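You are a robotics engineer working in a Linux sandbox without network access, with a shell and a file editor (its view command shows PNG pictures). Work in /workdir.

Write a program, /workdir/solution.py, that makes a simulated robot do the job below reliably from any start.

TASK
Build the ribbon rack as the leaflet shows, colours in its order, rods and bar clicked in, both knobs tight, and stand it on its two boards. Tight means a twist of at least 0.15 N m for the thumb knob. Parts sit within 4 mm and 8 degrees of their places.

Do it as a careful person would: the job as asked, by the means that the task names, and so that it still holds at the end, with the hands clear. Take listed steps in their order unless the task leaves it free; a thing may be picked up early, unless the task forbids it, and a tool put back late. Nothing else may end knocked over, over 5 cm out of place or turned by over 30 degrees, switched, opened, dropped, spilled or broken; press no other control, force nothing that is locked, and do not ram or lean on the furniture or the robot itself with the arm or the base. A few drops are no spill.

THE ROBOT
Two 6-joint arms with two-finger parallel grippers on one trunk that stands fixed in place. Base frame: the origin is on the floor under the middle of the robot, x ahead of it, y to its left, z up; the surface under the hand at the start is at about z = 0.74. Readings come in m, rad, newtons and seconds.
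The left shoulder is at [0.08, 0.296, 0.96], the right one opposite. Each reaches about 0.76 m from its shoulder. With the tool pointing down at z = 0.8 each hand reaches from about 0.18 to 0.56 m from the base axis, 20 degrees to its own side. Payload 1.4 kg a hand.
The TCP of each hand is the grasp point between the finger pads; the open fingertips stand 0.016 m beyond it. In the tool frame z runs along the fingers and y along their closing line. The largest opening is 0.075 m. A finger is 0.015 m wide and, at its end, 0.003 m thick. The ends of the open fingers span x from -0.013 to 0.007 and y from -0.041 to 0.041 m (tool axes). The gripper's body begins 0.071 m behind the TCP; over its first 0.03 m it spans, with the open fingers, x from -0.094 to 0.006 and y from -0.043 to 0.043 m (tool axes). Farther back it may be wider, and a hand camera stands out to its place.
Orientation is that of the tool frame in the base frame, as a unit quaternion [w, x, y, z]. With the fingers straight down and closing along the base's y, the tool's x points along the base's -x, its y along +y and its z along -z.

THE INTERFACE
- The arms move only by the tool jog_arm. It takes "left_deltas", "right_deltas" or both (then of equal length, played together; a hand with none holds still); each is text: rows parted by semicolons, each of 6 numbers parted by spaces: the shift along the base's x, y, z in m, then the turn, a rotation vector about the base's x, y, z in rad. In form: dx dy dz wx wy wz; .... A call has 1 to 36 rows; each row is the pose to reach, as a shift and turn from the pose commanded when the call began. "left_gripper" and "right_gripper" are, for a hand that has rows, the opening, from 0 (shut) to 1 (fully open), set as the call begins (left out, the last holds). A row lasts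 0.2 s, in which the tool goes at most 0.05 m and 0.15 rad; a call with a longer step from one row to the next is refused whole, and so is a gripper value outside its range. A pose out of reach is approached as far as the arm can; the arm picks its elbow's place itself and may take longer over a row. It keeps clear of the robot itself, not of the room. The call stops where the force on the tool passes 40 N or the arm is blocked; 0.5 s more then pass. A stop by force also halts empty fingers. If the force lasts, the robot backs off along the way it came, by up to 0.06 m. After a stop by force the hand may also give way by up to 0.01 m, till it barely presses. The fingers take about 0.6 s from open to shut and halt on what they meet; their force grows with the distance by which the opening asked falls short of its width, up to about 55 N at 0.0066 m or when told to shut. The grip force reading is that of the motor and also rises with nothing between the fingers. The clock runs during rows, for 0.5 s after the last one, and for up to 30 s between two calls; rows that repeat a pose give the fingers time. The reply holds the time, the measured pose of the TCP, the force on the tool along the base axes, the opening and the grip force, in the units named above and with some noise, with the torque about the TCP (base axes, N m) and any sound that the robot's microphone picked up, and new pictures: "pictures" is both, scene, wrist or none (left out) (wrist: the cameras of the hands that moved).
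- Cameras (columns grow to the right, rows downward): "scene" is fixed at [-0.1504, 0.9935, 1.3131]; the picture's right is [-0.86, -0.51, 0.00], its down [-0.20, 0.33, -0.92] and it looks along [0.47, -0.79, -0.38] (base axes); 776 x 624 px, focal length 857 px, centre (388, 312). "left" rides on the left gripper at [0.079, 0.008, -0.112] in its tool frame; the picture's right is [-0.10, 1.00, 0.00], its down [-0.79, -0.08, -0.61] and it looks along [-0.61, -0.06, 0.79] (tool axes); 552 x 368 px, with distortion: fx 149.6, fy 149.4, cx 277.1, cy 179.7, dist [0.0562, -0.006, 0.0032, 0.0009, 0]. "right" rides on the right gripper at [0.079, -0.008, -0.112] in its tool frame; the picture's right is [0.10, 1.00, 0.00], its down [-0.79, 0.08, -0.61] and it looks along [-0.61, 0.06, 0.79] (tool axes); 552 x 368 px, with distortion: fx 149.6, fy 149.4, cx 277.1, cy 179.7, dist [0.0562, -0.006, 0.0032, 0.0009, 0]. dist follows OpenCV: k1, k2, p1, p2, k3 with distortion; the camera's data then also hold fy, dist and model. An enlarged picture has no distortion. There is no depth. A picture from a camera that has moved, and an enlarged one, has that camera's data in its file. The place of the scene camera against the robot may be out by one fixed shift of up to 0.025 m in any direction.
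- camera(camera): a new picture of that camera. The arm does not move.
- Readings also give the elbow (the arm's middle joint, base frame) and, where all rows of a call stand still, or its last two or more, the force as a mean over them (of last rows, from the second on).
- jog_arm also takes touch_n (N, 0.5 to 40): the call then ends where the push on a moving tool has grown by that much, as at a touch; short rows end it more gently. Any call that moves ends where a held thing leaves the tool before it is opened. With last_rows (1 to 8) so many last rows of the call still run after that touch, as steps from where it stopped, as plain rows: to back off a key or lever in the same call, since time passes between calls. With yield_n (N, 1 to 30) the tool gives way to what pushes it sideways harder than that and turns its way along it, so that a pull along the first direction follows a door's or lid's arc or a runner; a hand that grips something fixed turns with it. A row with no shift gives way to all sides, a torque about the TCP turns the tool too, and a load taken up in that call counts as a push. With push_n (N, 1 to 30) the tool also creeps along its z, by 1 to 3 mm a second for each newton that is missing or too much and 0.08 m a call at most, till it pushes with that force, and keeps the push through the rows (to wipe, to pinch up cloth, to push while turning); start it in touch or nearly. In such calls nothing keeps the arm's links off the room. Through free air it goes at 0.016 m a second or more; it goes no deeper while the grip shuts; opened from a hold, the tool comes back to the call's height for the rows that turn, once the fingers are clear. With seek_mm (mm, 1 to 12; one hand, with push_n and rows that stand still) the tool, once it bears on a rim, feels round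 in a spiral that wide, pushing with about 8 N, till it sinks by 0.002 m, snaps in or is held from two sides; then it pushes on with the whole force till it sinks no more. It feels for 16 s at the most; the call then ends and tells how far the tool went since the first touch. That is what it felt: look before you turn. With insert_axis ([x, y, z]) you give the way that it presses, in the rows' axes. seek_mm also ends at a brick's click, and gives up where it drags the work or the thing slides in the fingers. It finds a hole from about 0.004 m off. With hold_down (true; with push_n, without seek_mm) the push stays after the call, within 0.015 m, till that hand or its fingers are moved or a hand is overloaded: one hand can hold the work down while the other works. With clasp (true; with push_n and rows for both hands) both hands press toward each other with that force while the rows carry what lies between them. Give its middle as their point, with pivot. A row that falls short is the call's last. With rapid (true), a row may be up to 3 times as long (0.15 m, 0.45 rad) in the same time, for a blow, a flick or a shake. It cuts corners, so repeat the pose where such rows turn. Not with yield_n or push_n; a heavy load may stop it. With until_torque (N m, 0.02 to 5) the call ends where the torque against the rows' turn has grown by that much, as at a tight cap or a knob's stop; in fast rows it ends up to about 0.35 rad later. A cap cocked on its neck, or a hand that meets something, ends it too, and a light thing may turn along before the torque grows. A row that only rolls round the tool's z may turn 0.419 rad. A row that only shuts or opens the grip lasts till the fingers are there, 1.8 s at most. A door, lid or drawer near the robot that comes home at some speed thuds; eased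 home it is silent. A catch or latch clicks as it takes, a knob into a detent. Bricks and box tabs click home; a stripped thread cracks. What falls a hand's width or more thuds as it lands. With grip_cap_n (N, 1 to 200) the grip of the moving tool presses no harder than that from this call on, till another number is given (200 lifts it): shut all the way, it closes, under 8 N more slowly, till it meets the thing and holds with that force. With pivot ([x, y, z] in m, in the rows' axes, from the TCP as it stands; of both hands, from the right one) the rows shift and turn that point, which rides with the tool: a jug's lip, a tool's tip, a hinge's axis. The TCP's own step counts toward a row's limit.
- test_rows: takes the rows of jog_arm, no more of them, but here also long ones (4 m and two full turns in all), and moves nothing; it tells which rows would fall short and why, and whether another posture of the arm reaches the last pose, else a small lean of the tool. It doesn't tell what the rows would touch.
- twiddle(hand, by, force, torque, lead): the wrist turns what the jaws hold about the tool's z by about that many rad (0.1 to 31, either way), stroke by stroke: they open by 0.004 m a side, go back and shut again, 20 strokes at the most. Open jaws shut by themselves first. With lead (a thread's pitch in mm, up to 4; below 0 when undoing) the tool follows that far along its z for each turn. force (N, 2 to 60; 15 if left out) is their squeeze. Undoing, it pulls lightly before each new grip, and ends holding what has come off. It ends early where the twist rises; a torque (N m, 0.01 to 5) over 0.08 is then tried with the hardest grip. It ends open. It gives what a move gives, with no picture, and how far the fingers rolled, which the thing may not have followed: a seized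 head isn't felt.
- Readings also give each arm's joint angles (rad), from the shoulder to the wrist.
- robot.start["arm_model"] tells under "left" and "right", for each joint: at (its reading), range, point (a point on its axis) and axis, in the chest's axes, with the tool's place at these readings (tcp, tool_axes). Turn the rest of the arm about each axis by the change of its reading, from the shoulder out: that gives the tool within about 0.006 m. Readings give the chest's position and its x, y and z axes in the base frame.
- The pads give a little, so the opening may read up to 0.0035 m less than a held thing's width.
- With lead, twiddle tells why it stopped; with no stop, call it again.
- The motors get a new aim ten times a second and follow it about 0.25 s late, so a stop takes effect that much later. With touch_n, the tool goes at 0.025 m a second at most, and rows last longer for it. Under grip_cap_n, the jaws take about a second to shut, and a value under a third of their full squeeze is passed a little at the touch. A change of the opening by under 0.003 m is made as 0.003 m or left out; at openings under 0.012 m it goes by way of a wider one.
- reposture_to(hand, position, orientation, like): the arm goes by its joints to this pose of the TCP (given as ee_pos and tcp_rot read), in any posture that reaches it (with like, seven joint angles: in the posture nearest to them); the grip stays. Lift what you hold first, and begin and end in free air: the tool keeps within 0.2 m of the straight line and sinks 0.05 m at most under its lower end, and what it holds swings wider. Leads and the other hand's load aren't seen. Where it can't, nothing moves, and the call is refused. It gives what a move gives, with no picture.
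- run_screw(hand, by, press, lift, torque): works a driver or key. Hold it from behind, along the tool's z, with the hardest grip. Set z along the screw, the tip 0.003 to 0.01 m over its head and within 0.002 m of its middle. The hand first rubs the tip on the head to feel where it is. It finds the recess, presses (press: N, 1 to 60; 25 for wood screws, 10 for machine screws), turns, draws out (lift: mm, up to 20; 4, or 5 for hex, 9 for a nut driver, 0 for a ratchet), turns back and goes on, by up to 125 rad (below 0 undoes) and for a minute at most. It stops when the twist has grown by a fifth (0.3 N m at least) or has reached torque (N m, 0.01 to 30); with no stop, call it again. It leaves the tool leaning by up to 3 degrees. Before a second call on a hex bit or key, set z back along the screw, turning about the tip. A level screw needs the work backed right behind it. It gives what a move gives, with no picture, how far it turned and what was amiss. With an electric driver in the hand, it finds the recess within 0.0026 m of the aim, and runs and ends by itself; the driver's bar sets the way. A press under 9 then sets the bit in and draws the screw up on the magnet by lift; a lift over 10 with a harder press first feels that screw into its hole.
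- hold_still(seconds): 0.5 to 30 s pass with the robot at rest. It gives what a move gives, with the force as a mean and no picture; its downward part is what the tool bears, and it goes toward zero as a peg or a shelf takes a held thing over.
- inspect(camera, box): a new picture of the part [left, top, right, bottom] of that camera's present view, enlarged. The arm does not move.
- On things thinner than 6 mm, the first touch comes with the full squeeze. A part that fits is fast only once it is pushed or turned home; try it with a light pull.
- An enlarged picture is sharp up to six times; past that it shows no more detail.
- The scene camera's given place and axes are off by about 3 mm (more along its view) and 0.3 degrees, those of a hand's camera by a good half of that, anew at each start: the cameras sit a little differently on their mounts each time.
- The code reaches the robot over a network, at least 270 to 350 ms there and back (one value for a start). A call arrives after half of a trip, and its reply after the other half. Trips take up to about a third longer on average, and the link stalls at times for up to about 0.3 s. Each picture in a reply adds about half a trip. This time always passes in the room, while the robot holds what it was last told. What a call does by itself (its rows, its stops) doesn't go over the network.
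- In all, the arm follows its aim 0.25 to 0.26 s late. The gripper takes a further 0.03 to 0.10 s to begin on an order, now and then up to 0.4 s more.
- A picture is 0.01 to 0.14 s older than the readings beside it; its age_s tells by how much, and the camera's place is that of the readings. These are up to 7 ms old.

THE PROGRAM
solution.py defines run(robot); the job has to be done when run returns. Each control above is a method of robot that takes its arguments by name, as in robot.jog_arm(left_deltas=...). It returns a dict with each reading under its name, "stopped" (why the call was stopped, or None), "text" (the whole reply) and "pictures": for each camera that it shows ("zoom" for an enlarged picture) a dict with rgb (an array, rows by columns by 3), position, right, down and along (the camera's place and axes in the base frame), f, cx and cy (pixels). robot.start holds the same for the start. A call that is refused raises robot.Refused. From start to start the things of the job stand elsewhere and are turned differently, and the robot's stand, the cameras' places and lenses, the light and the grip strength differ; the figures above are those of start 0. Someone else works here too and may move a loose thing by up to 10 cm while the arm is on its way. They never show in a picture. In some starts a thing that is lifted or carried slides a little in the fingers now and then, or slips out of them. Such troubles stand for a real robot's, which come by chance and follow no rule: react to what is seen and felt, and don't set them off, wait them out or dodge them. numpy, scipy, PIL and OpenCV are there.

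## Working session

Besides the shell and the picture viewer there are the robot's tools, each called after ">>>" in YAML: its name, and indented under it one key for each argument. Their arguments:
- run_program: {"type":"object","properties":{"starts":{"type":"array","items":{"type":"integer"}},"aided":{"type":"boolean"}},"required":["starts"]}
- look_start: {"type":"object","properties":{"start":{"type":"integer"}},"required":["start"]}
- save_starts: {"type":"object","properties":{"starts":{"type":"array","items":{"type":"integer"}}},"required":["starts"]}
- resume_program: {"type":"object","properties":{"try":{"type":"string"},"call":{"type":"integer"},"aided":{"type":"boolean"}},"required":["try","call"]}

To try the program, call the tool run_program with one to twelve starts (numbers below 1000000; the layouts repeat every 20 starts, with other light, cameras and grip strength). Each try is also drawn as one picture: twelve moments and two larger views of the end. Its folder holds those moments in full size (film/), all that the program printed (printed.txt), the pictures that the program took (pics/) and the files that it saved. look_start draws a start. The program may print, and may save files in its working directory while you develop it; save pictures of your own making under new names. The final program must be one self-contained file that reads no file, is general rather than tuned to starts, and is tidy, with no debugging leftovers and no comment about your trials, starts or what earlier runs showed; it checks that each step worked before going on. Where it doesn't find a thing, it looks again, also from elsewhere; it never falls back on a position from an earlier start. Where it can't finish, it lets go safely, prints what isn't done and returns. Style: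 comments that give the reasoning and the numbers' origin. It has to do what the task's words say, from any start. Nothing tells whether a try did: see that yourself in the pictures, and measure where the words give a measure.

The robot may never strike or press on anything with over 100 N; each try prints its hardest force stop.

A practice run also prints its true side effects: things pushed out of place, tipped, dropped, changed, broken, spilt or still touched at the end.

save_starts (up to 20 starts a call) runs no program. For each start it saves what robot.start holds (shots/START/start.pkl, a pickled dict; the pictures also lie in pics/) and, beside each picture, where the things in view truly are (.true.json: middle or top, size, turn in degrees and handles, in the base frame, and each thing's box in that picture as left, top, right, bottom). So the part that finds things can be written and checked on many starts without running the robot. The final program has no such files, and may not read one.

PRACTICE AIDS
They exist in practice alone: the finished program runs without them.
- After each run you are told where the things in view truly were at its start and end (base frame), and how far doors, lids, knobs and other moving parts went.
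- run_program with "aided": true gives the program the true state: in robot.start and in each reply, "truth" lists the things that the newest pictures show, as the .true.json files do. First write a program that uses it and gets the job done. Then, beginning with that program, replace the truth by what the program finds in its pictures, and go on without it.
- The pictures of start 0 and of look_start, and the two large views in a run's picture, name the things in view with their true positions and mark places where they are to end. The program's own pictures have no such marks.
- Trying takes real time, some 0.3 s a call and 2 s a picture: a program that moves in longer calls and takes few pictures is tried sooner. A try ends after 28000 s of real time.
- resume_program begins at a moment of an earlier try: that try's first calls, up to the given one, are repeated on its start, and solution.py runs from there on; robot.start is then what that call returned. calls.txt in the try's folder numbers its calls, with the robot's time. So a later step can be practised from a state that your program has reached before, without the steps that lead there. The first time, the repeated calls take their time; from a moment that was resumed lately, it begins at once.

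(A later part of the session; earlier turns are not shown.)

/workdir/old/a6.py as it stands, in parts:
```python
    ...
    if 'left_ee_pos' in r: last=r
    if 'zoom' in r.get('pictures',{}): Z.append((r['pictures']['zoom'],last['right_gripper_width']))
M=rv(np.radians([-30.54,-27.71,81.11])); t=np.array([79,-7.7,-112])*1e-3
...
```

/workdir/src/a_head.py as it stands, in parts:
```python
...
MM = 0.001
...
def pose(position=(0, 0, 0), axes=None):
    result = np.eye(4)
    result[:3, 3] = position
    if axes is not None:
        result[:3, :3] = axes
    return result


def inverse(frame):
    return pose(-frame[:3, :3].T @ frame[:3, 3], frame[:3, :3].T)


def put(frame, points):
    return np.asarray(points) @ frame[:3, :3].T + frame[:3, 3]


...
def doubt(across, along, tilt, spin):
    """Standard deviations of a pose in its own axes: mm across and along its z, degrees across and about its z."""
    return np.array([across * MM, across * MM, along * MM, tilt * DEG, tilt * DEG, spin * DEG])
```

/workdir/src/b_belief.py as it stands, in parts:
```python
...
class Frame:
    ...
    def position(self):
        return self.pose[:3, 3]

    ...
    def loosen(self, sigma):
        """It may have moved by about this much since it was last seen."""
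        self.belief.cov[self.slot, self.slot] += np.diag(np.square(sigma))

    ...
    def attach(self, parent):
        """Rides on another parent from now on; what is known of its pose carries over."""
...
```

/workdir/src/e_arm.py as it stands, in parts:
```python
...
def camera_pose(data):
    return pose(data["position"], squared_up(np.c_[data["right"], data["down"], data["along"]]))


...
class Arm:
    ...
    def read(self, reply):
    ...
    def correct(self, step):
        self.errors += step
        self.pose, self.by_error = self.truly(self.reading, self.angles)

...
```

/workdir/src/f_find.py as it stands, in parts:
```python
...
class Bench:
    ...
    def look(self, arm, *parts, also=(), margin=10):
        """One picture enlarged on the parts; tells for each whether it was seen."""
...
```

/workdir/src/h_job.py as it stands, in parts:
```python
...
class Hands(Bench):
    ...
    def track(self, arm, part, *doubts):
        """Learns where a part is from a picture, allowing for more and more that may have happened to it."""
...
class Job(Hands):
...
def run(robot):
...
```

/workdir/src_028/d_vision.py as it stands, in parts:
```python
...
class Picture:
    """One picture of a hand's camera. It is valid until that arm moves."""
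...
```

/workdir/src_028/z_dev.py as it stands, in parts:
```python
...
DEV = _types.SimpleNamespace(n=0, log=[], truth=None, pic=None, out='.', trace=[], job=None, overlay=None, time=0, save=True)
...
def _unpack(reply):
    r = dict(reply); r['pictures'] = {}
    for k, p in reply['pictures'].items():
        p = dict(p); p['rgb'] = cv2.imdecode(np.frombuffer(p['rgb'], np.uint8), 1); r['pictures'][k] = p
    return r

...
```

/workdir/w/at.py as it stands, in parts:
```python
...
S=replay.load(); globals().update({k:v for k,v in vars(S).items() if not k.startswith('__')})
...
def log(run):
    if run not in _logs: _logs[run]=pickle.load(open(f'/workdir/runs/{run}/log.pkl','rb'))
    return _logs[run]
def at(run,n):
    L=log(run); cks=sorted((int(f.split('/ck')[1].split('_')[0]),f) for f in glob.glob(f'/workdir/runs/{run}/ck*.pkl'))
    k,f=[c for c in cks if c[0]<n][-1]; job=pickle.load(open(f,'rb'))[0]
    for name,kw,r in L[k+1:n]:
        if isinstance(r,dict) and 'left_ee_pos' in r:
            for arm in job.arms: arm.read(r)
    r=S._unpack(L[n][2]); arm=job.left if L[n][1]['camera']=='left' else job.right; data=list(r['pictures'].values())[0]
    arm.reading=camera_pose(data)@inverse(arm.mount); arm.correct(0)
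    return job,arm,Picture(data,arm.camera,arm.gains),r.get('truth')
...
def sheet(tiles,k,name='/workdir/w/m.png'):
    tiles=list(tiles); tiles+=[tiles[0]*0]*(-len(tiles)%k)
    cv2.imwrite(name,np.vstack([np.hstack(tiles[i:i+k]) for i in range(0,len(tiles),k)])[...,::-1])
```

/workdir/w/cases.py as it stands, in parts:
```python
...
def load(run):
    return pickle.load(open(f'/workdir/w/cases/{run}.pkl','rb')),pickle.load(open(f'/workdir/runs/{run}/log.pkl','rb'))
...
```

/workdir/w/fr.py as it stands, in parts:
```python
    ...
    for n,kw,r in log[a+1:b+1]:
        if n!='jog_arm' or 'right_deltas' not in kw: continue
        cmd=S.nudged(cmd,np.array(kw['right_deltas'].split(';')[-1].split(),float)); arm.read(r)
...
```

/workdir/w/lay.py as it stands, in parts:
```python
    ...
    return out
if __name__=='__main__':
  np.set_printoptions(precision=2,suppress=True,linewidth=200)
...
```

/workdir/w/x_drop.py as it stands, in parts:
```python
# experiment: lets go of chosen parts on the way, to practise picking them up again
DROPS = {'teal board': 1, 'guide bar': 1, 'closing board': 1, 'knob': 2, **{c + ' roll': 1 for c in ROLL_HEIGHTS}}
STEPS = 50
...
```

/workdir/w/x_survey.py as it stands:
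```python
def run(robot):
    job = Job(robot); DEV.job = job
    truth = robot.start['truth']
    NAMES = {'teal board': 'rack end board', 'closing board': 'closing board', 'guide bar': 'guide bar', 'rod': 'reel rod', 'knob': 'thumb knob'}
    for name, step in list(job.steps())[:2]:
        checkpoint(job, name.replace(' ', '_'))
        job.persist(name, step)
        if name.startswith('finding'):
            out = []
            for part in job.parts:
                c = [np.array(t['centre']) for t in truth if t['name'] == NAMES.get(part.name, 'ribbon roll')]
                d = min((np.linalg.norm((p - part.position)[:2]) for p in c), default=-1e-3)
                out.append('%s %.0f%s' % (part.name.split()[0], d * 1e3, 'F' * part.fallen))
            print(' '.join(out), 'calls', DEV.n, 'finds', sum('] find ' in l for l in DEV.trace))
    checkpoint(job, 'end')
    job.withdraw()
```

```bash
cd /workdir/w && cat > barseq.py <<'EOF'
# replays the pictures of the bar's step with the present matcher; errors of the bar (against the rods, then the board) in mm
from at import *
import re,multiprocessing as mp
def one(run):
    L=log(run); f=glob.glob(f'/workdir/runs/{run}/ck*guide_bar*.pkl')[0]; job,_,k=pickle.load(open(f,'rb'))
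    for p in job.parts+job.trays+[x for a in job.arms for x in a.fingers+[a.body,a.tips]]:
        p.round=p.kind in('rod','roll','knob'); p.handle=p.kind
    fresh=Job(type('R',(),{'start':S._unpack(L[0][2])})())
    for a,b in zip(job.parts,fresh.parts): a.shape,a.skin=b.shape,b.skin
    bar,arm=job.bar,job.right; out=[]; moved=True; tiles=[]
    for n in range(k+1,k+40):
        name,kw,r=L[n]
        if not isinstance(r,dict): continue
        if name=='jog_arm':
            for a in job.arms: a.read(r)
            if 'right_deltas' in kw: moved=True
            if kw.get('right_gripper')==0 and bar.parent is None:
                if hasattr(job,'grasp'): job.grasp(arm,bar)
                else: bar.attach(arm); bar.loosen(doubt(1,.5,1,1))
                bar.sunk=False; out.append('|')
            elif bar.parent is arm and (kw.get('right_gripper',0)>0 or 'snap' in r['text'] or arm.pose[2,3]<.832 and arm.pose[0,3]<.3): break
        elif name=='inspect' and moved:
            eye=job.left if kw['camera']=='left' else job.right; data=S._unpack(r)['pictures']['zoom']
            def picture(*a,**k):
                eye.reading=camera_pose(data)@inverse(eye.mount); eye.correct(0); return Picture(data,eye.camera,eye.gains)
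            eye.picture=picture; t0=len(S.DEV.trace); S.DEV.overlay=None
            near=bar.position[0]<.33
            if near: job.track(eye,job.base,np.zeros(6))
            if bar.parent is None: ok=job.track(eye,bar,np.zeros(6),job.NUDGED)
            elif eye is arm and (not near or 'h' not in ''.join(out)): ok=job.track(eye,bar,job.SLID,job.SLID_FAR); out.append('h' if near else '')
            else: ok=job.look(eye,bar)[0]
            if eye is arm: moved=False
            qs=[re.search(r'q (\S+)',l)[1][1:] for l in S.DEV.trace[t0:] if 'match guide bar q' in l]
            T={t['name']:np.array(t['centre']) for t in r.get('truth') or []}; e=''
            mid=put(bar.pose,[0,0,46*MM])
            if near and 'guide bar' in T and 'rack end board' in T: e='(%.0f %.0f %.0f)'%tuple(((mid-put(job.base.pose,[0,0,7*MM]))-(T['guide bar']-T['rack end board']))*1e3)
            elif bar.parent is arm: e='[y%.1f]'%(put(bar.local,[0,0,58*MM])[1]*1e3)
            out.append('%s%s%s%s'%('L' if eye is not arm else '',','.join(qs),'' if ok else 'X',e))
            if S.DEV.overlay is not None and eye is arm and len(tiles)<4: tiles.append(S.DEV.overlay[:,225:335])
    return run[:3]+run[9:]+' '+' '.join(out),tiles
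if __name__=='__main__':
    runs=sorted(f.split('/')[-2] for f in glob.glob('/workdir/runs/0[23][34678]_*/ck*guide_bar*.pkl') if f.split('/')[-2]>'024')
    if len(sys.argv)>1: runs=[r for r in runs if any(r.endswith('t'+a) for a in sys.argv[1:])]
    with mp.Pool(2) as p: R=p.map(one,runs)
    for s,t in R: print(s)
    if len(sys.argv)>1: sheet([cv2.resize(np.clip(x*1.3,0,255).astype(np.uint8),None,fx=1.5,fy=1.5) for s,t in R for x in (t+[t[0]*0]*4)[:4]],8)
EOF
time python barseq.py
```

```text
multiprocessing.pool.RemoteTraceback: 
"""
Traceback (most recent call last):
  File "/workdir/w/barseq.py", line 12, in one
    name,kw,r=L[n]
              ~^^^
IndexError: list index out of range
"""

The above exception was the direct cause of the following exception:

Traceback (most recent call last):
  File "/workdir/w/barseq.py", line 44, in <module>
    with mp.Pool(2) as p: R=p.map(one,runs)
                            ~~~~~^^^^^^^^^^
IndexError: list index out of range

real	0m12.245s
user	0m17.579s
sys	0m3.085s
```

```bash
cd /workdir/w && sed -i 's/for n in range(k+1,k+40):/for n in range(k+1,min(k+40,len(L))):/; s/if f.split(.\/.)\[-2\]>.024.)/if f.split("\/")[-2]>"024" and f.split("\/")[-2] not in ("024_start1","024_start8"))/' barseq.py && sed -i 's/elif bar.parent is arm and (kw/elif bar.parent is arm and (kw/' barseq.py && time python barseq.py
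```

```text
02418 .64 .65 |  .44,.52X[y0.4] h .88(-1 0 -1) .78(-1 1 -1)
0243 .92 .88 |  .93[y0.1] h .93(-0 -0 -2) .92(-0 -0 -1) .97(-0 -1 -1)
0245 .81 .81 |  .89[y0.2] h .92(-1 4 -1) .94(-1 4 -1) .92(-0 4 -1)
0247 .62 .90 |  .83[y0.2] h .94(-0 4 0) .88(-1 4 -1)
02615 .94 .83 |  .89[y0.2]
02617 .91 .84 |  .93[y0.2]
02619 .91 .82 |  .86[y0.1]
02726 .82 .88 |  .86[y0.2]
02735 .89 .85 |  .83[y0.1]
02737 .80 .85 |  .86[y0.2]
02830 .84 .83 |  .88[y0.1]
02832 .68 .78 |  .68[y-0.1]
02836 .87 .81 |  .78[y0.2]
03341 .67 .77 |  .47,.59X[y-1.0]
03346 .91 .71 |  .87[y0.1] h .87(0 2 -1)
03348 .89 .81 |  .86[y0.1] h .81(0 0 -0) .92(0 1 -0)
03350 .82 .87 |  .88[y0.1] h .98(0 2 -1) .90(1 2 -1)
03351 .74 .70 |  .49,.68[y-0.2] h .45,.82(-0 -1 0) .82(-1 -2 0) .87(0 -2 -0) .95(0 -1 -0)
03352 .84 .87 |  .88[y0.1] h .90(1 1 -1) .91(1 1 -1)
03353 .84 .90 |  .88[y0.1] h .93(-0 0 -0) .98(-0 1 0) .94(0 -0 -0)
03354 .70 .65 |  .50,.53X[y-0.2] h .93(1 0 -0) .81(1 1 -1) .89(1 0 -1)
03356 .87 .83 |  .89[y0.2] h .89(1 2 -0) .87(1 2 -1)
03359 .78 .90 |  .91[y0.2] h .89(1 2 -1) .93(0 1 -1) .95(1 1 -1)
real	0m12.173s
user	0m19.583s
sys	0m2.110s
```

```bash
cd /workdir && cat replay.py; cat w/cases.py | head -50; cat w/dump.py | head -40
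```

```text
import sys,pickle,os,glob,importlib.util
def load():
    spec=importlib.util.spec_from_file_location('solution','/workdir/solution.py'); S=importlib.util.module_from_spec(spec); spec.loader.exec_module(S); return S
class End(BaseException): pass
class Fake:
    class Refused(Exception): pass
    def __init__(s,S,log,stop=None): s.S=S; s.log=log; s.i=0; s.start=S._unpack(log[0][2]); s.stop=stop or len(log)-1
    def __getattr__(s,name):
        def call(**kw):
            s.i+=1
            if s.i>s.stop: raise End('end of log')
            if s.log[s.i][0]!=name: raise End('diverged at %d: %s vs %s'%(s.i,name,s.log[s.i][0]))
            r=s.log[s.i][2]
            if isinstance(r,str): raise s.Refused(r)
            return s.S._unpack(r)
        return call
def replay(run,stop=None,S=None,save=True):
    S=S or load(); S.DEV.offline=True; S.DEV.out='/workdir/w/rp'; S.DEV.save=save; os.makedirs(S.DEV.out,exist_ok=True)
    if save:
        for f in glob.glob(S.DEV.out+'/*'): os.remove(f)
    try: S.run(Fake(S,pickle.load(open(run+'/log.pkl','rb')),stop))
    except End as e: print(e)
    return S
if __name__=='__main__': replay(sys.argv[1],int(sys.argv[2]) if len(sys.argv)>2 else None)
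import sys,pickle,glob,os,numpy as np
sys.path.insert(0,'/workdir'); sys.path.insert(0,'/workdir/w')
from mock import *
B=Job(R(0)); ALL=B.parts+[p for a in B.arms for p in a.fingers+[a.body,a.tips]]+[B.plate]
S.DEV.save=False
def runs(): return sorted(os.path.basename(f)[:-4] for f in glob.glob('/workdir/w/cases/*.pkl'))
def load(run):
    return pickle.load(open(f'/workdir/w/cases/{run}.pkl','rb')),pickle.load(open(f'/workdir/runs/{run}/log.pkl','rb'))
class Cam:
    def __init__(s,p): s.pose=p; s.position=p[:3,3]
    def sway(s,p): return 0
def setup(c,log):
    for p,(P,par,sunk,_) in zip(ALL,c['state']):
        p.parent=ALL[par] if par>=0 else None; p.sunk=sunk
        p.local=inverse(c['state'][par][0])@P if par>=0 else P
    data=list(S._unpack(log[c['n']][2])['pictures'].values())[0]
    return Picture(data,Cam(c['cam']),c['gains']),ALL[c['part']],[p for p,s in zip(ALL,c['state']) if s[3]]
def match(c,log):
    pic,part,others=setup(c,log)
    B.belief.cov=c['spread']-np.diag(Match.FLOOR**2); Match.sway=lambda s:np.eye(6); S.DEV.overlay=None; S.DEV.trace.clear()
    return Match(pic,part,others,c['search']),pic
# replays a run with its own solution.py and stores every match as a light case
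import sys,pickle,os,importlib.util,numpy as np,cv2
sys.path.insert(0,'/workdir'); import replay
run=sys.argv[1]
spec=importlib.util.spec_from_file_location('solution',f'/workdir/runs/{run}/solution.py'); S=importlib.util.module_from_spec(spec); spec.loader.exec_module(S)
cases=[]; job=[None]
bi=S.Bench.__init__
def binit(s,r): bi(s,r); job[0]=s
S.Bench.__init__=binit
mi=S.Match.__init__
def init(s,picture,part,others,search=None):
    b=job[0]; allp=b.parts+[p for a in b.arms for p in a.fingers+[a.body,a.tips]]+[b.plate]
    st=[(p.pose.copy(),allp.index(p.parent) if p.parent in allp else -1 if p.parent is None else -2,p.sunk,p in others) for p in allp]
    mi(s,picture,part,others,search)
    arm=b.left if picture.camera is b.left.camera else b.right
    cases.append(dict(n=S.DEV.pic,side=arm.side,gains=arm.gains,cam=picture.camera.pose.copy(),state=st,part=allp.index(part),name=part.name,held=part.parent is arm,spread=s.spread,search=search,q=s.quality,count=s.count,twist=s.twist,surprise=getattr(s,'surprise',0)))
S.Match.__init__=init
import glob
log=pickle.load(open(f'/workdir/runs/{run}/log.pkl','rb')); S.DEV.save=False
for ck in sorted(glob.glob(f'/workdir/runs/{run}/ck*.pkl')):
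    fake=replay.Fake(S,log); j,label=S.restore(ck,S._Robot(fake)); job[0]=j; fake.i=S.DEV.n; S.DEV.log.clear()
    for name,step in j.steps():
        if name.replace(' ','_')==label:
            try: j.persist(name,step)
            except (replay.End,Exception) as e: print(run,label,str(e)[:60])
os.makedirs('/workdir/w/cases',exist_ok=True); pickle.dump(cases,open(f'/workdir/w/cases/{run}.pkl','wb')); print(run,len(cases))
```

```bash
cd /workdir; ls; wc -l src/*.py; ls w | head -100
```

```text
build.py
dv.py
ed.py
ev.sh
mont.py
old
pics
replay.py
runs
shots
solution.py
src
src_024
src_028
start0
tr.sh
w
   127 src/a_head.py
    94 src/b_belief.py
   194 src/c_shapes.py
   278 src/d_vision.py
   279 src/e_arm.py
   212 src/f_find.py
   163 src/g_plan.py
   616 src/h_job.py
   100 src/z_dev.py
  2063 total
a.txt
a2.pkl
at.py
b.txt
barseq.py
bestv.py
bl.py
cases
cases.py
chk.py
d1.txt
dims.pkl
dims.py
dump.py
e1.py
e2.py
empty.py
fr.py
geo.py
id.py
kp.py
lay.py
lf.py
m.png
m1.png
m2.png
m3.png
mock.py
o1.txt
pic.py
pl.py
pl2.py
rdrop.json
rect.py
reg.pkl
reg.py
resume.txt
rp
sc0.png
sc1.png
sc2.png
sc3.png
sc4.png
slides.py
smoke.py
st.py
su.py
su2.py
su3.py
t.py
t1.py
t2.py
t3.py
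t4.py
t5.py
t6.py
t7.py
t8.py
teal.py
teal2.py
tips.py
tips2.py
vw.py
x_drop.py
x_full.py
x_knob1.py
x_knob2.py
x_knob3.py
x_rdrop.py
x_resume.py
x_survey.py
```

```bash
cd /workdir; cat src/a_head.py src/b_belief.py src/c_shapes.py
```

```text
"""Builds the ribbon rack and stands it up.

The arms' readings are off by degrees and millimetres, while the fits allow about one millimetre. So every part is
matched edge by edge in enlarged pictures of the hand cameras, and one Kalman filter learns from these matches where
the parts are, how they lie in the fingers and how each arm's readings err.
"""
from contextlib import contextmanager, suppress
from functools import partial
from itertools import groupby, islice

import cv2
import numpy as np
from scipy.linalg import block_diag
from scipy.ndimage import gaussian_filter1d, map_coordinates
from scipy.spatial import ConvexHull
from scipy.spatial.transform import Rotation

MM = 0.001
DEG = np.pi / 180
UP = np.array([0.0, 0.0, 1.0])
TABLE = 0.74            # given; an error in it is taken up by the arms' estimated offsets
TRAY = TABLE + 4 * MM   # floor of both trays


class Mishap(Exception):
    """Something is not as it should be, so the present step has to be begun again."""


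class Trouble(Exception):
    """A step could not be done, even after trying again."""


# ---------------------------------------------------------------------------------------------------------------------
# Poses are 4 x 4 matrices. A twist is a small shift and turn (6 numbers) along the base axes.

def turn(vector):
    return Rotation.from_rotvec(vector).as_matrix()


def turn_of(matrix):
    return Rotation.from_matrix(matrix).as_rotvec()


def pose(position=(0, 0, 0), axes=None):
    result = np.eye(4)
    result[:3, 3] = position
    if axes is not None:
        result[:3, :3] = axes
    return result


def inverse(frame):
    return pose(-frame[:3, :3].T @ frame[:3, 3], frame[:3, :3].T)


def put(frame, points):
    return np.asarray(points) @ frame[:3, :3].T + frame[:3, 3]


def nudged(frame, twist):
    return pose(frame[:3, 3] + twist[:3], turn(twist[3:]) @ frame[:3, :3])


def shifted(frame, shift):
    return pose(frame[:3, 3] + shift, frame[:3, :3])


def swivelled(frame, point, vector):
    """A frame turned about an axis through a point."""
    return pose(point, turn(vector)) @ pose(np.negative(point)) @ frame


def twist_between(start, end):
    return np.r_[end[:3, 3] - start[:3, 3], turn_of(end[:3, :3] @ start[:3, :3].T)]


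def steps(start, end, stride):
    """Poses on the straight way from one to the other, at most `stride` and 0.12 rad apart."""
    leg = twist_between(start, end)
    count = int(np.ceil(max(np.linalg.norm(leg[:3]) / stride, np.linalg.norm(leg[3:]) / 0.12, 1)))
    return [nudged(start, leg * (step + 1) / count) for step in range(count)]


def lever(offset):
    """Matrix that restates a twist for a point that lies `offset` away."""
    result = np.eye(6)
    result[:3, 3:] = np.cross(np.eye(3), offset).T
    return result


def squared_up(matrix):
    """Nearest true rotation to a matrix of rounded axes."""
    left, _, right = np.linalg.svd(matrix)
    return left @ right


def unit(vectors):
    return vectors / np.maximum(np.linalg.norm(vectors, axis=-1, keepdims=True), 1e-12)


def wrapped(angle):
    return (angle + np.pi) % (2 * np.pi) - np.pi


def yaw_of(direction):
    return np.arctan2(direction[1], direction[0])


def angle_between(a, b):
    return np.arctan2(np.linalg.norm(np.cross(a, b)), np.dot(a, b))


def swing(start, end):
    """Shortest rotation that takes one direction to another."""
    return turn(unit(np.cross(start, end)) * angle_between(start, end))


def tool_axes(yaw, pitch=0.0):
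    """Fingers down, camera looking toward `yaw`; `pitch` leans the fingertips that way."""
    return turn(yaw * UP) @ turn([0, -pitch, 0]) @ np.diag([-1.0, 1.0, -1.0])


def doubt(across, along, tilt, spin):
    """Standard deviations of a pose in its own axes: mm across and along its z, degrees across and about its z."""
    return np.array([across * MM, across * MM, along * MM, tilt * DEG, tilt * DEG, spin * DEG])


# ---------------------------------------------------------------------------------------------------------------------
# What is known, and how well.

class Belief:
    """Kalman filter over the errors of all its members, which keep their own best estimates."""

    def __init__(self):
        self.cov = np.zeros((0, 0))
        self.members = []

    def enrol(self, member, sigma):
        """Makes room for a member's errors, and tells where."""
        self.cov = block_diag(self.cov, np.diag(np.square(sigma)))
        self.members.append(member)
        return slice(len(self.cov) - len(sigma), len(self.cov))

    def learn(self, observe):
        """Takes in a measurement. `observe` gives, at the present estimates, how the errors move the measured
        quantity, the measurement's inverse covariance, and that times what the estimates miss. First corrections are
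        too large for one straight step, so it is repeated."""
        total = np.zeros(len(self.cov))
        for _ in range(3):
            sway, weight, pull = observe()
            spread = self.cov @ sway.T
            gain = spread @ np.linalg.inv(np.eye(len(pull)) + weight @ sway @ spread)
            step = gain @ (pull + weight @ sway @ total) - total
            total += step
            for member in self.members:
                member.correct(step[member.slot])
        self.cov -= gain @ weight @ spread.T
        self.cov = (self.cov + self.cov.T) / 2


class Frame:
    """An uncertain pose that rides on a parent: an arm, another frame, or the table (None)."""

    def __init__(self, belief, parent=None, local=None, sigma=np.zeros(6)):
        self.belief = belief
        self.parent = parent
        self.local = pose() if local is None else local
        self.slot = belief.enrol(self, sigma)

    @property
    def pose(self):
        return self.local if self.parent is None else self.parent.pose @ self.local

    @property
    def position(self):
        return self.pose[:3, 3]

    @property
    def axis(self):
        return self.pose[:3, 2]

    def sway(self, point):
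        """How the filter's errors move this frame, as a twist at `point`."""
        result = np.zeros((6, len(self.belief.cov))) if self.parent is None else self.parent.sway(point)
        here = self.pose
        result[:, self.slot] += lever(point - here[:3, 3]) @ np.kron(np.eye(2), here[:3, :3])
        return result

    def correct(self, step):
        self.local = self.local @ pose(step[:3], turn(step[3:]))

    def loosen(self, sigma):
        """It may have moved by about this much since it was last seen."""
        self.belief.cov[self.slot, self.slot] += np.diag(np.square(sigma))

    def assume(self, parent, local, sigma):
        """Forgets the estimate and starts from this one."""
        self.parent, self.local = parent, local
        self.belief.cov[self.slot, :] = 0
        self.belief.cov[:, self.slot] = 0
        self.loosen(sigma)

    @contextmanager
    def supposed(self, place):
        """For planning: as if it lay at this place on the table."""
        parent, local, self.parent, self.local = self.parent, self.local, None, place
        yield
        self.parent, self.local = parent, local

    def attach(self, parent):
        """Rides on another parent from now on; what is known of its pose carries over."""
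        here = self.pose
        sway = self.sway(here[:3, 3])
        if parent is not None:
            sway -= parent.sway(here[:3, 3])
        change = np.eye(len(self.belief.cov))
        change[self.slot] = np.kron(np.eye(2), here[:3, :3].T) @ sway
        self.belief.cov = change @ self.belief.cov @ change.T
        self.parent, self.local = parent, here if parent is None else inverse(parent.pose) @ here


# ---------------------------------------------------------------------------------------------------------------------
# The parts' shapes, measured in enlarged pictures. z runs along the rods.

# Paint: hue in degrees, its tolerance, and the least saturation (about two thirds of what the part shows).
PAINTS = {"teal": (185, 22, 0.26), "wood": (31, 11, 0.25), "red": (-2, 13, 0.40), "orange": (22, 10, 0.42),
          "yellow": (48, 11, 0.45), "green": (133, 26, 0.26), "blue": (225, 16, 0.38), "purple": (269, 20, 0.30),
          "pink": (333, 14, 0.24), "knob": (2, 13, 0.24)}

# Boards: origin under the middle, x toward the square-cornered edge that they stand on, y away from the bar.
BOARD_WIDTH, BOARD_LENGTH, BOARD_THICK = 58 * MM, 172 * MM, 14 * MM
HOLES = {name: np.array([-3, y, 0]) * MM for name, y in (("bar", -68), ("middle", -16), ("far", 50))}
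# Rods and bar: origin at the lower shoulder, which comes to rest on the teal board.
TENON, SPAN, STUD, PIN = 12 * MM, 92 * MM, 25 * MM, 12 * MM
ROLL_RADIUS = 26 * MM
ROLL_HEIGHTS = {"red": 18 * MM, "orange": 22 * MM, "yellow": 24 * MM, "green": 26 * MM,
                "purple": 26 * MM, "blue": 24 * MM, "pink": 22 * MM, "black": 18 * MM}
KNOB_RADIUS, KNOB_FOOT, KNOB_HEIGHT = 12.7 * MM, 4 * MM, 15 * MM
TRAY_WIDTH, TRAY_RIM, SOCKET = 180 * MM, 11 * MM, 14 * MM

EDGE_STEP = 1 * MM
# One row for each point on an edge. `out` leads off the painted face; `border` tells that the paint ends there.
EDGE = np.dtype([("at", float, 3), ("along", float, 3), ("out", float, 3), ("paint", "U8"), ("border", bool)])


def edges(at, along, out, paint, border=True):
    result = np.zeros(len(at), EDGE)
    result["at"], result["along"], result["out"], result["paint"], result["border"] = at, along, out, paint, border
    return result


def circle(radius, centre=(0, 0), start=0.0, sweep=2 * np.pi):
    count = int(max(24, radius * sweep / EDGE_STEP))
    angles = start + sweep * (np.arange(count) + 0.5) / count
    return np.asarray(centre)[:2] + radius * np.c_[np.cos(angles), np.sin(angles)]


def screens(planes, eye, points):
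    """Which points a convex body hides from the eye. It is given by its planes: normal . x + offset <= 0 inside."""
    at_eye = planes[:, :3] @ eye + planes[:, 3]
    closing = at_eye - (points @ planes[:, :3].T + planes[:, 3])
    share = at_eye / np.where(np.abs(closing) < 1e-12, 1e-12, closing)
    enter = np.where(closing >= 0, share, 0).max(axis=1)
    leave = np.where(closing < 0, share, 1).min(axis=1)
    return np.maximum(enter, 0) < np.minimum(leave, 1)


class Prism:
    """A convex outline (anticlockwise) drawn out along z. `rims` tells whether its lower and upper rim show clearly."""

    def __init__(self, outline, low, high, paint, rims=(True, True)):
        self.low, self.high, self.paint, self.rims = low, high, paint, rims
        self.corners = np.c_[outline, np.zeros(len(outline))]
        sides = np.roll(self.corners, -1, axis=0) - self.corners
        self.normals = np.cross(unit(sides), UP)
        counts = np.maximum(1, np.round(np.linalg.norm(sides, axis=1) / EDGE_STEP)).astype(int)
        self.side = np.repeat(np.arange(len(sides)), counts)
        shares = np.concatenate([(np.arange(count) + 0.5) / count for count in counts])
        self.rim = self.corners[self.side] + shares[:, None] * sides[self.side]
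        offsets = -(self.normals * self.corners).sum(axis=1)
        self.planes = np.r_[np.c_[self.normals, offsets], [[0, 0, 1, -high], [0, 0, -1, low]]]
        # The skin is a sparse set of points on the surface, for measuring how near a hand comes.
        loop = self.rim[::4]
        self.skin = np.concatenate([loop + z * UP for z in np.linspace(low, high, 2 + int((high - low) / (8 * MM)))]
                                   + [loop[::2] * share + high * UP for share in (0.2, 0.6)])

    def edges(self, eye):
        facing = (self.normals * (eye - self.corners)).sum(axis=1) > 0
        front, out = facing[self.side], self.normals[self.side]
        found = []
        for height, way, clear in ((self.low, -1, self.rims[0]), (self.high, 1, self.rims[1])):
            face_seen = (eye[2] - height) * way > 0
            rim = edges(self.rim + height * UP, np.cross(UP, out), out if face_seen else way * UP, self.paint,
                        front != face_seen)
            found.append(rim[clear & (front | face_seen)])
        heights = np.arange(self.low + EDGE_STEP / 2, self.high, EDGE_STEP)[:, None]
        for corner in np.flatnonzero(facing != np.roll(facing, 1)):
            out = unit(self.normals[corner] + self.normals[corner - 1])
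            found.append(edges(self.corners[corner] + heights * UP, UP, out, self.paint))
        return np.concatenate(found)


class Marking:
    """Edges that hide nothing: a ring on a face, or a traced line."""

    planes, skin = None, np.zeros((0, 3))

    def __init__(self, points, seen_from=None):
        self.points, self.seen_from = points, seen_from

    def edges(self, eye):
        if self.seen_from is None:
            return self.points
        # A face that is seen at a grazing angle shows its markings too squashed to use.
        return self.points[unit(eye - self.points["at"]) @ self.seen_from > 0.2]


def drum(radius, low, high, paint, rims=(True, True)):
    return Prism(circle(radius), low, high, paint, rims)


def ring(radius, height, paint, painted_inside, centre=(0, 0), face=1):
    flat = circle(radius, centre)
    out = unit(np.c_[flat - np.asarray(centre)[:2], np.zeros(len(flat))])
    points = edges(np.c_[flat, np.full(len(flat), height)], np.cross(UP, out), out if painted_inside else -out, paint)
    return Marking(points, face * UP)


def board_shape(paint, bore):
    x, y, wide, tight = BOARD_WIDTH / 2, BOARD_LENGTH / 2, 24 * MM, 11.6 * MM
    outline = np.r_[[[x, -y], [x, y]], circle(wide, (wide - x, y - wide), np.pi / 2, np.pi / 2),
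                    circle(tight, (tight - x, tight - y), np.pi, np.pi / 2)]
    # The paint ends at the foot of each hole's 1 mm chamfer.
    holes = [ring(bore, BOARD_THICK - 1 * MM, paint, False, centre) for centre in HOLES.values()]
    return [Prism(outline, 0, BOARD_THICK, paint)] + holes


def rod_shape(paint, radius, tip):
    chamfer = 1.2 * MM
    return [drum(4 * MM, chamfer - TENON, 0, paint, (True, False)),
            drum(radius, 0, SPAN - chamfer, paint),
            drum(3 * MM, SPAN, SPAN + tip - chamfer, "metal", (False, False)),
            drum(3 * MM - chamfer, SPAN + tip - chamfer / 2, SPAN + tip, "metal", (False, True))]


def roll_shape(colour):
    height = ROLL_HEIGHTS[colour]
    # Each face is a coloured ring between a cream hub and a cream rim.
    faces = [ring(radius, z, colour, inside, face=face) for radius, inside in ((11 * MM, False), (24 * MM, True))
             for z, face in ((height, 1), (0, -1))]
    return [drum(25.2 * MM, 2 * MM, height - 2 * MM, colour, (False, False))] + faces


def tray_shape(length):
    """Only the rim matters. Origin in the middle, x along the tray."""
    corners = np.array([[1, -1], [1, 1], [-1, 1], [-1, -1]]) * [length / 2, TRAY_WIDTH / 2]
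    shape = Prism(corners, 0, TRAY_RIM, "metal")
    shape.skin = shape.rim[::3] + TRAY_RIM * UP
    return [shape]


def knob_shape():
    return [drum(KNOB_RADIUS, KNOB_FOOT, KNOB_HEIGHT - 0.8 * MM, "knob"), ring(3.3 * MM, KNOB_HEIGHT, "knob", False)]


class Part(Frame):
    """A frame with a shape. It takes part in pictures only once it has been found."""

    def __init__(self, belief, kind, name, shape, paint):
        super().__init__(belief)
        self.kind, self.name, self.shape, self.paint = kind, name, shape, paint
        self.handle = kind      # what the fingers take it by; for the teal board that changes as the rack grows
        self.skin = np.concatenate([piece.skin for piece in shape])
        self.rough = 0.3 * MM if kind == "knob" else 0     # a knob's flutes stray this far from its outline
        self.round = kind in ("rod", "roll", "knob")
        self.found = False
        self.fallen = False     # it may lie on its side, or aslant on something
        self.sunk = False       # a rod's tenon is out of sight in a socket

    def loosen(self, sigma):
        if self.parent is None:
            # On the table, across and along mean level and upright, however the part lies.
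            sigma = np.sqrt(np.kron(np.eye(2), self.local[:3, :3].T ** 2) @ sigma ** 2)
        # How a round part is turned about its axis neither shows nor matters.
        super().loosen(sigma * [1, 1, 1, 1, 1, not self.round])

    @property
    def on_side(self):
        return abs(self.axis[2]) < 0.7

    def rides_on(self, carrier):
        return self.parent is carrier or isinstance(self.parent, Part) and self.parent.rides_on(carrier)

    def edges(self, eye):
        """The edges that face the eye, in base axes."""
        here = self.pose
        result = np.concatenate([piece.edges(put(inverse(here), eye)) for piece in self.shape])
        if self.sunk:
            result = result[result["at"][:, 2] > -0.1 * MM]
        result["at"] = put(here, result["at"])
        result["along"] = result["along"] @ here[:3, :3].T
        result["out"] = result["out"] @ here[:3, :3].T
        return result

    def hides(self, eye, points, margin):
        """Which points lie behind this part, grown by `margin`."""
        back = inverse(self.pose)
        eye, points = put(back, eye), put(back, points)
        hidden = np.zeros(len(points), bool)
        for piece in self.shape:
            if piece.planes is not None:
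                hidden |= screens(piece.planes - [0, 0, 0, margin], eye, points)
        return hidden
```

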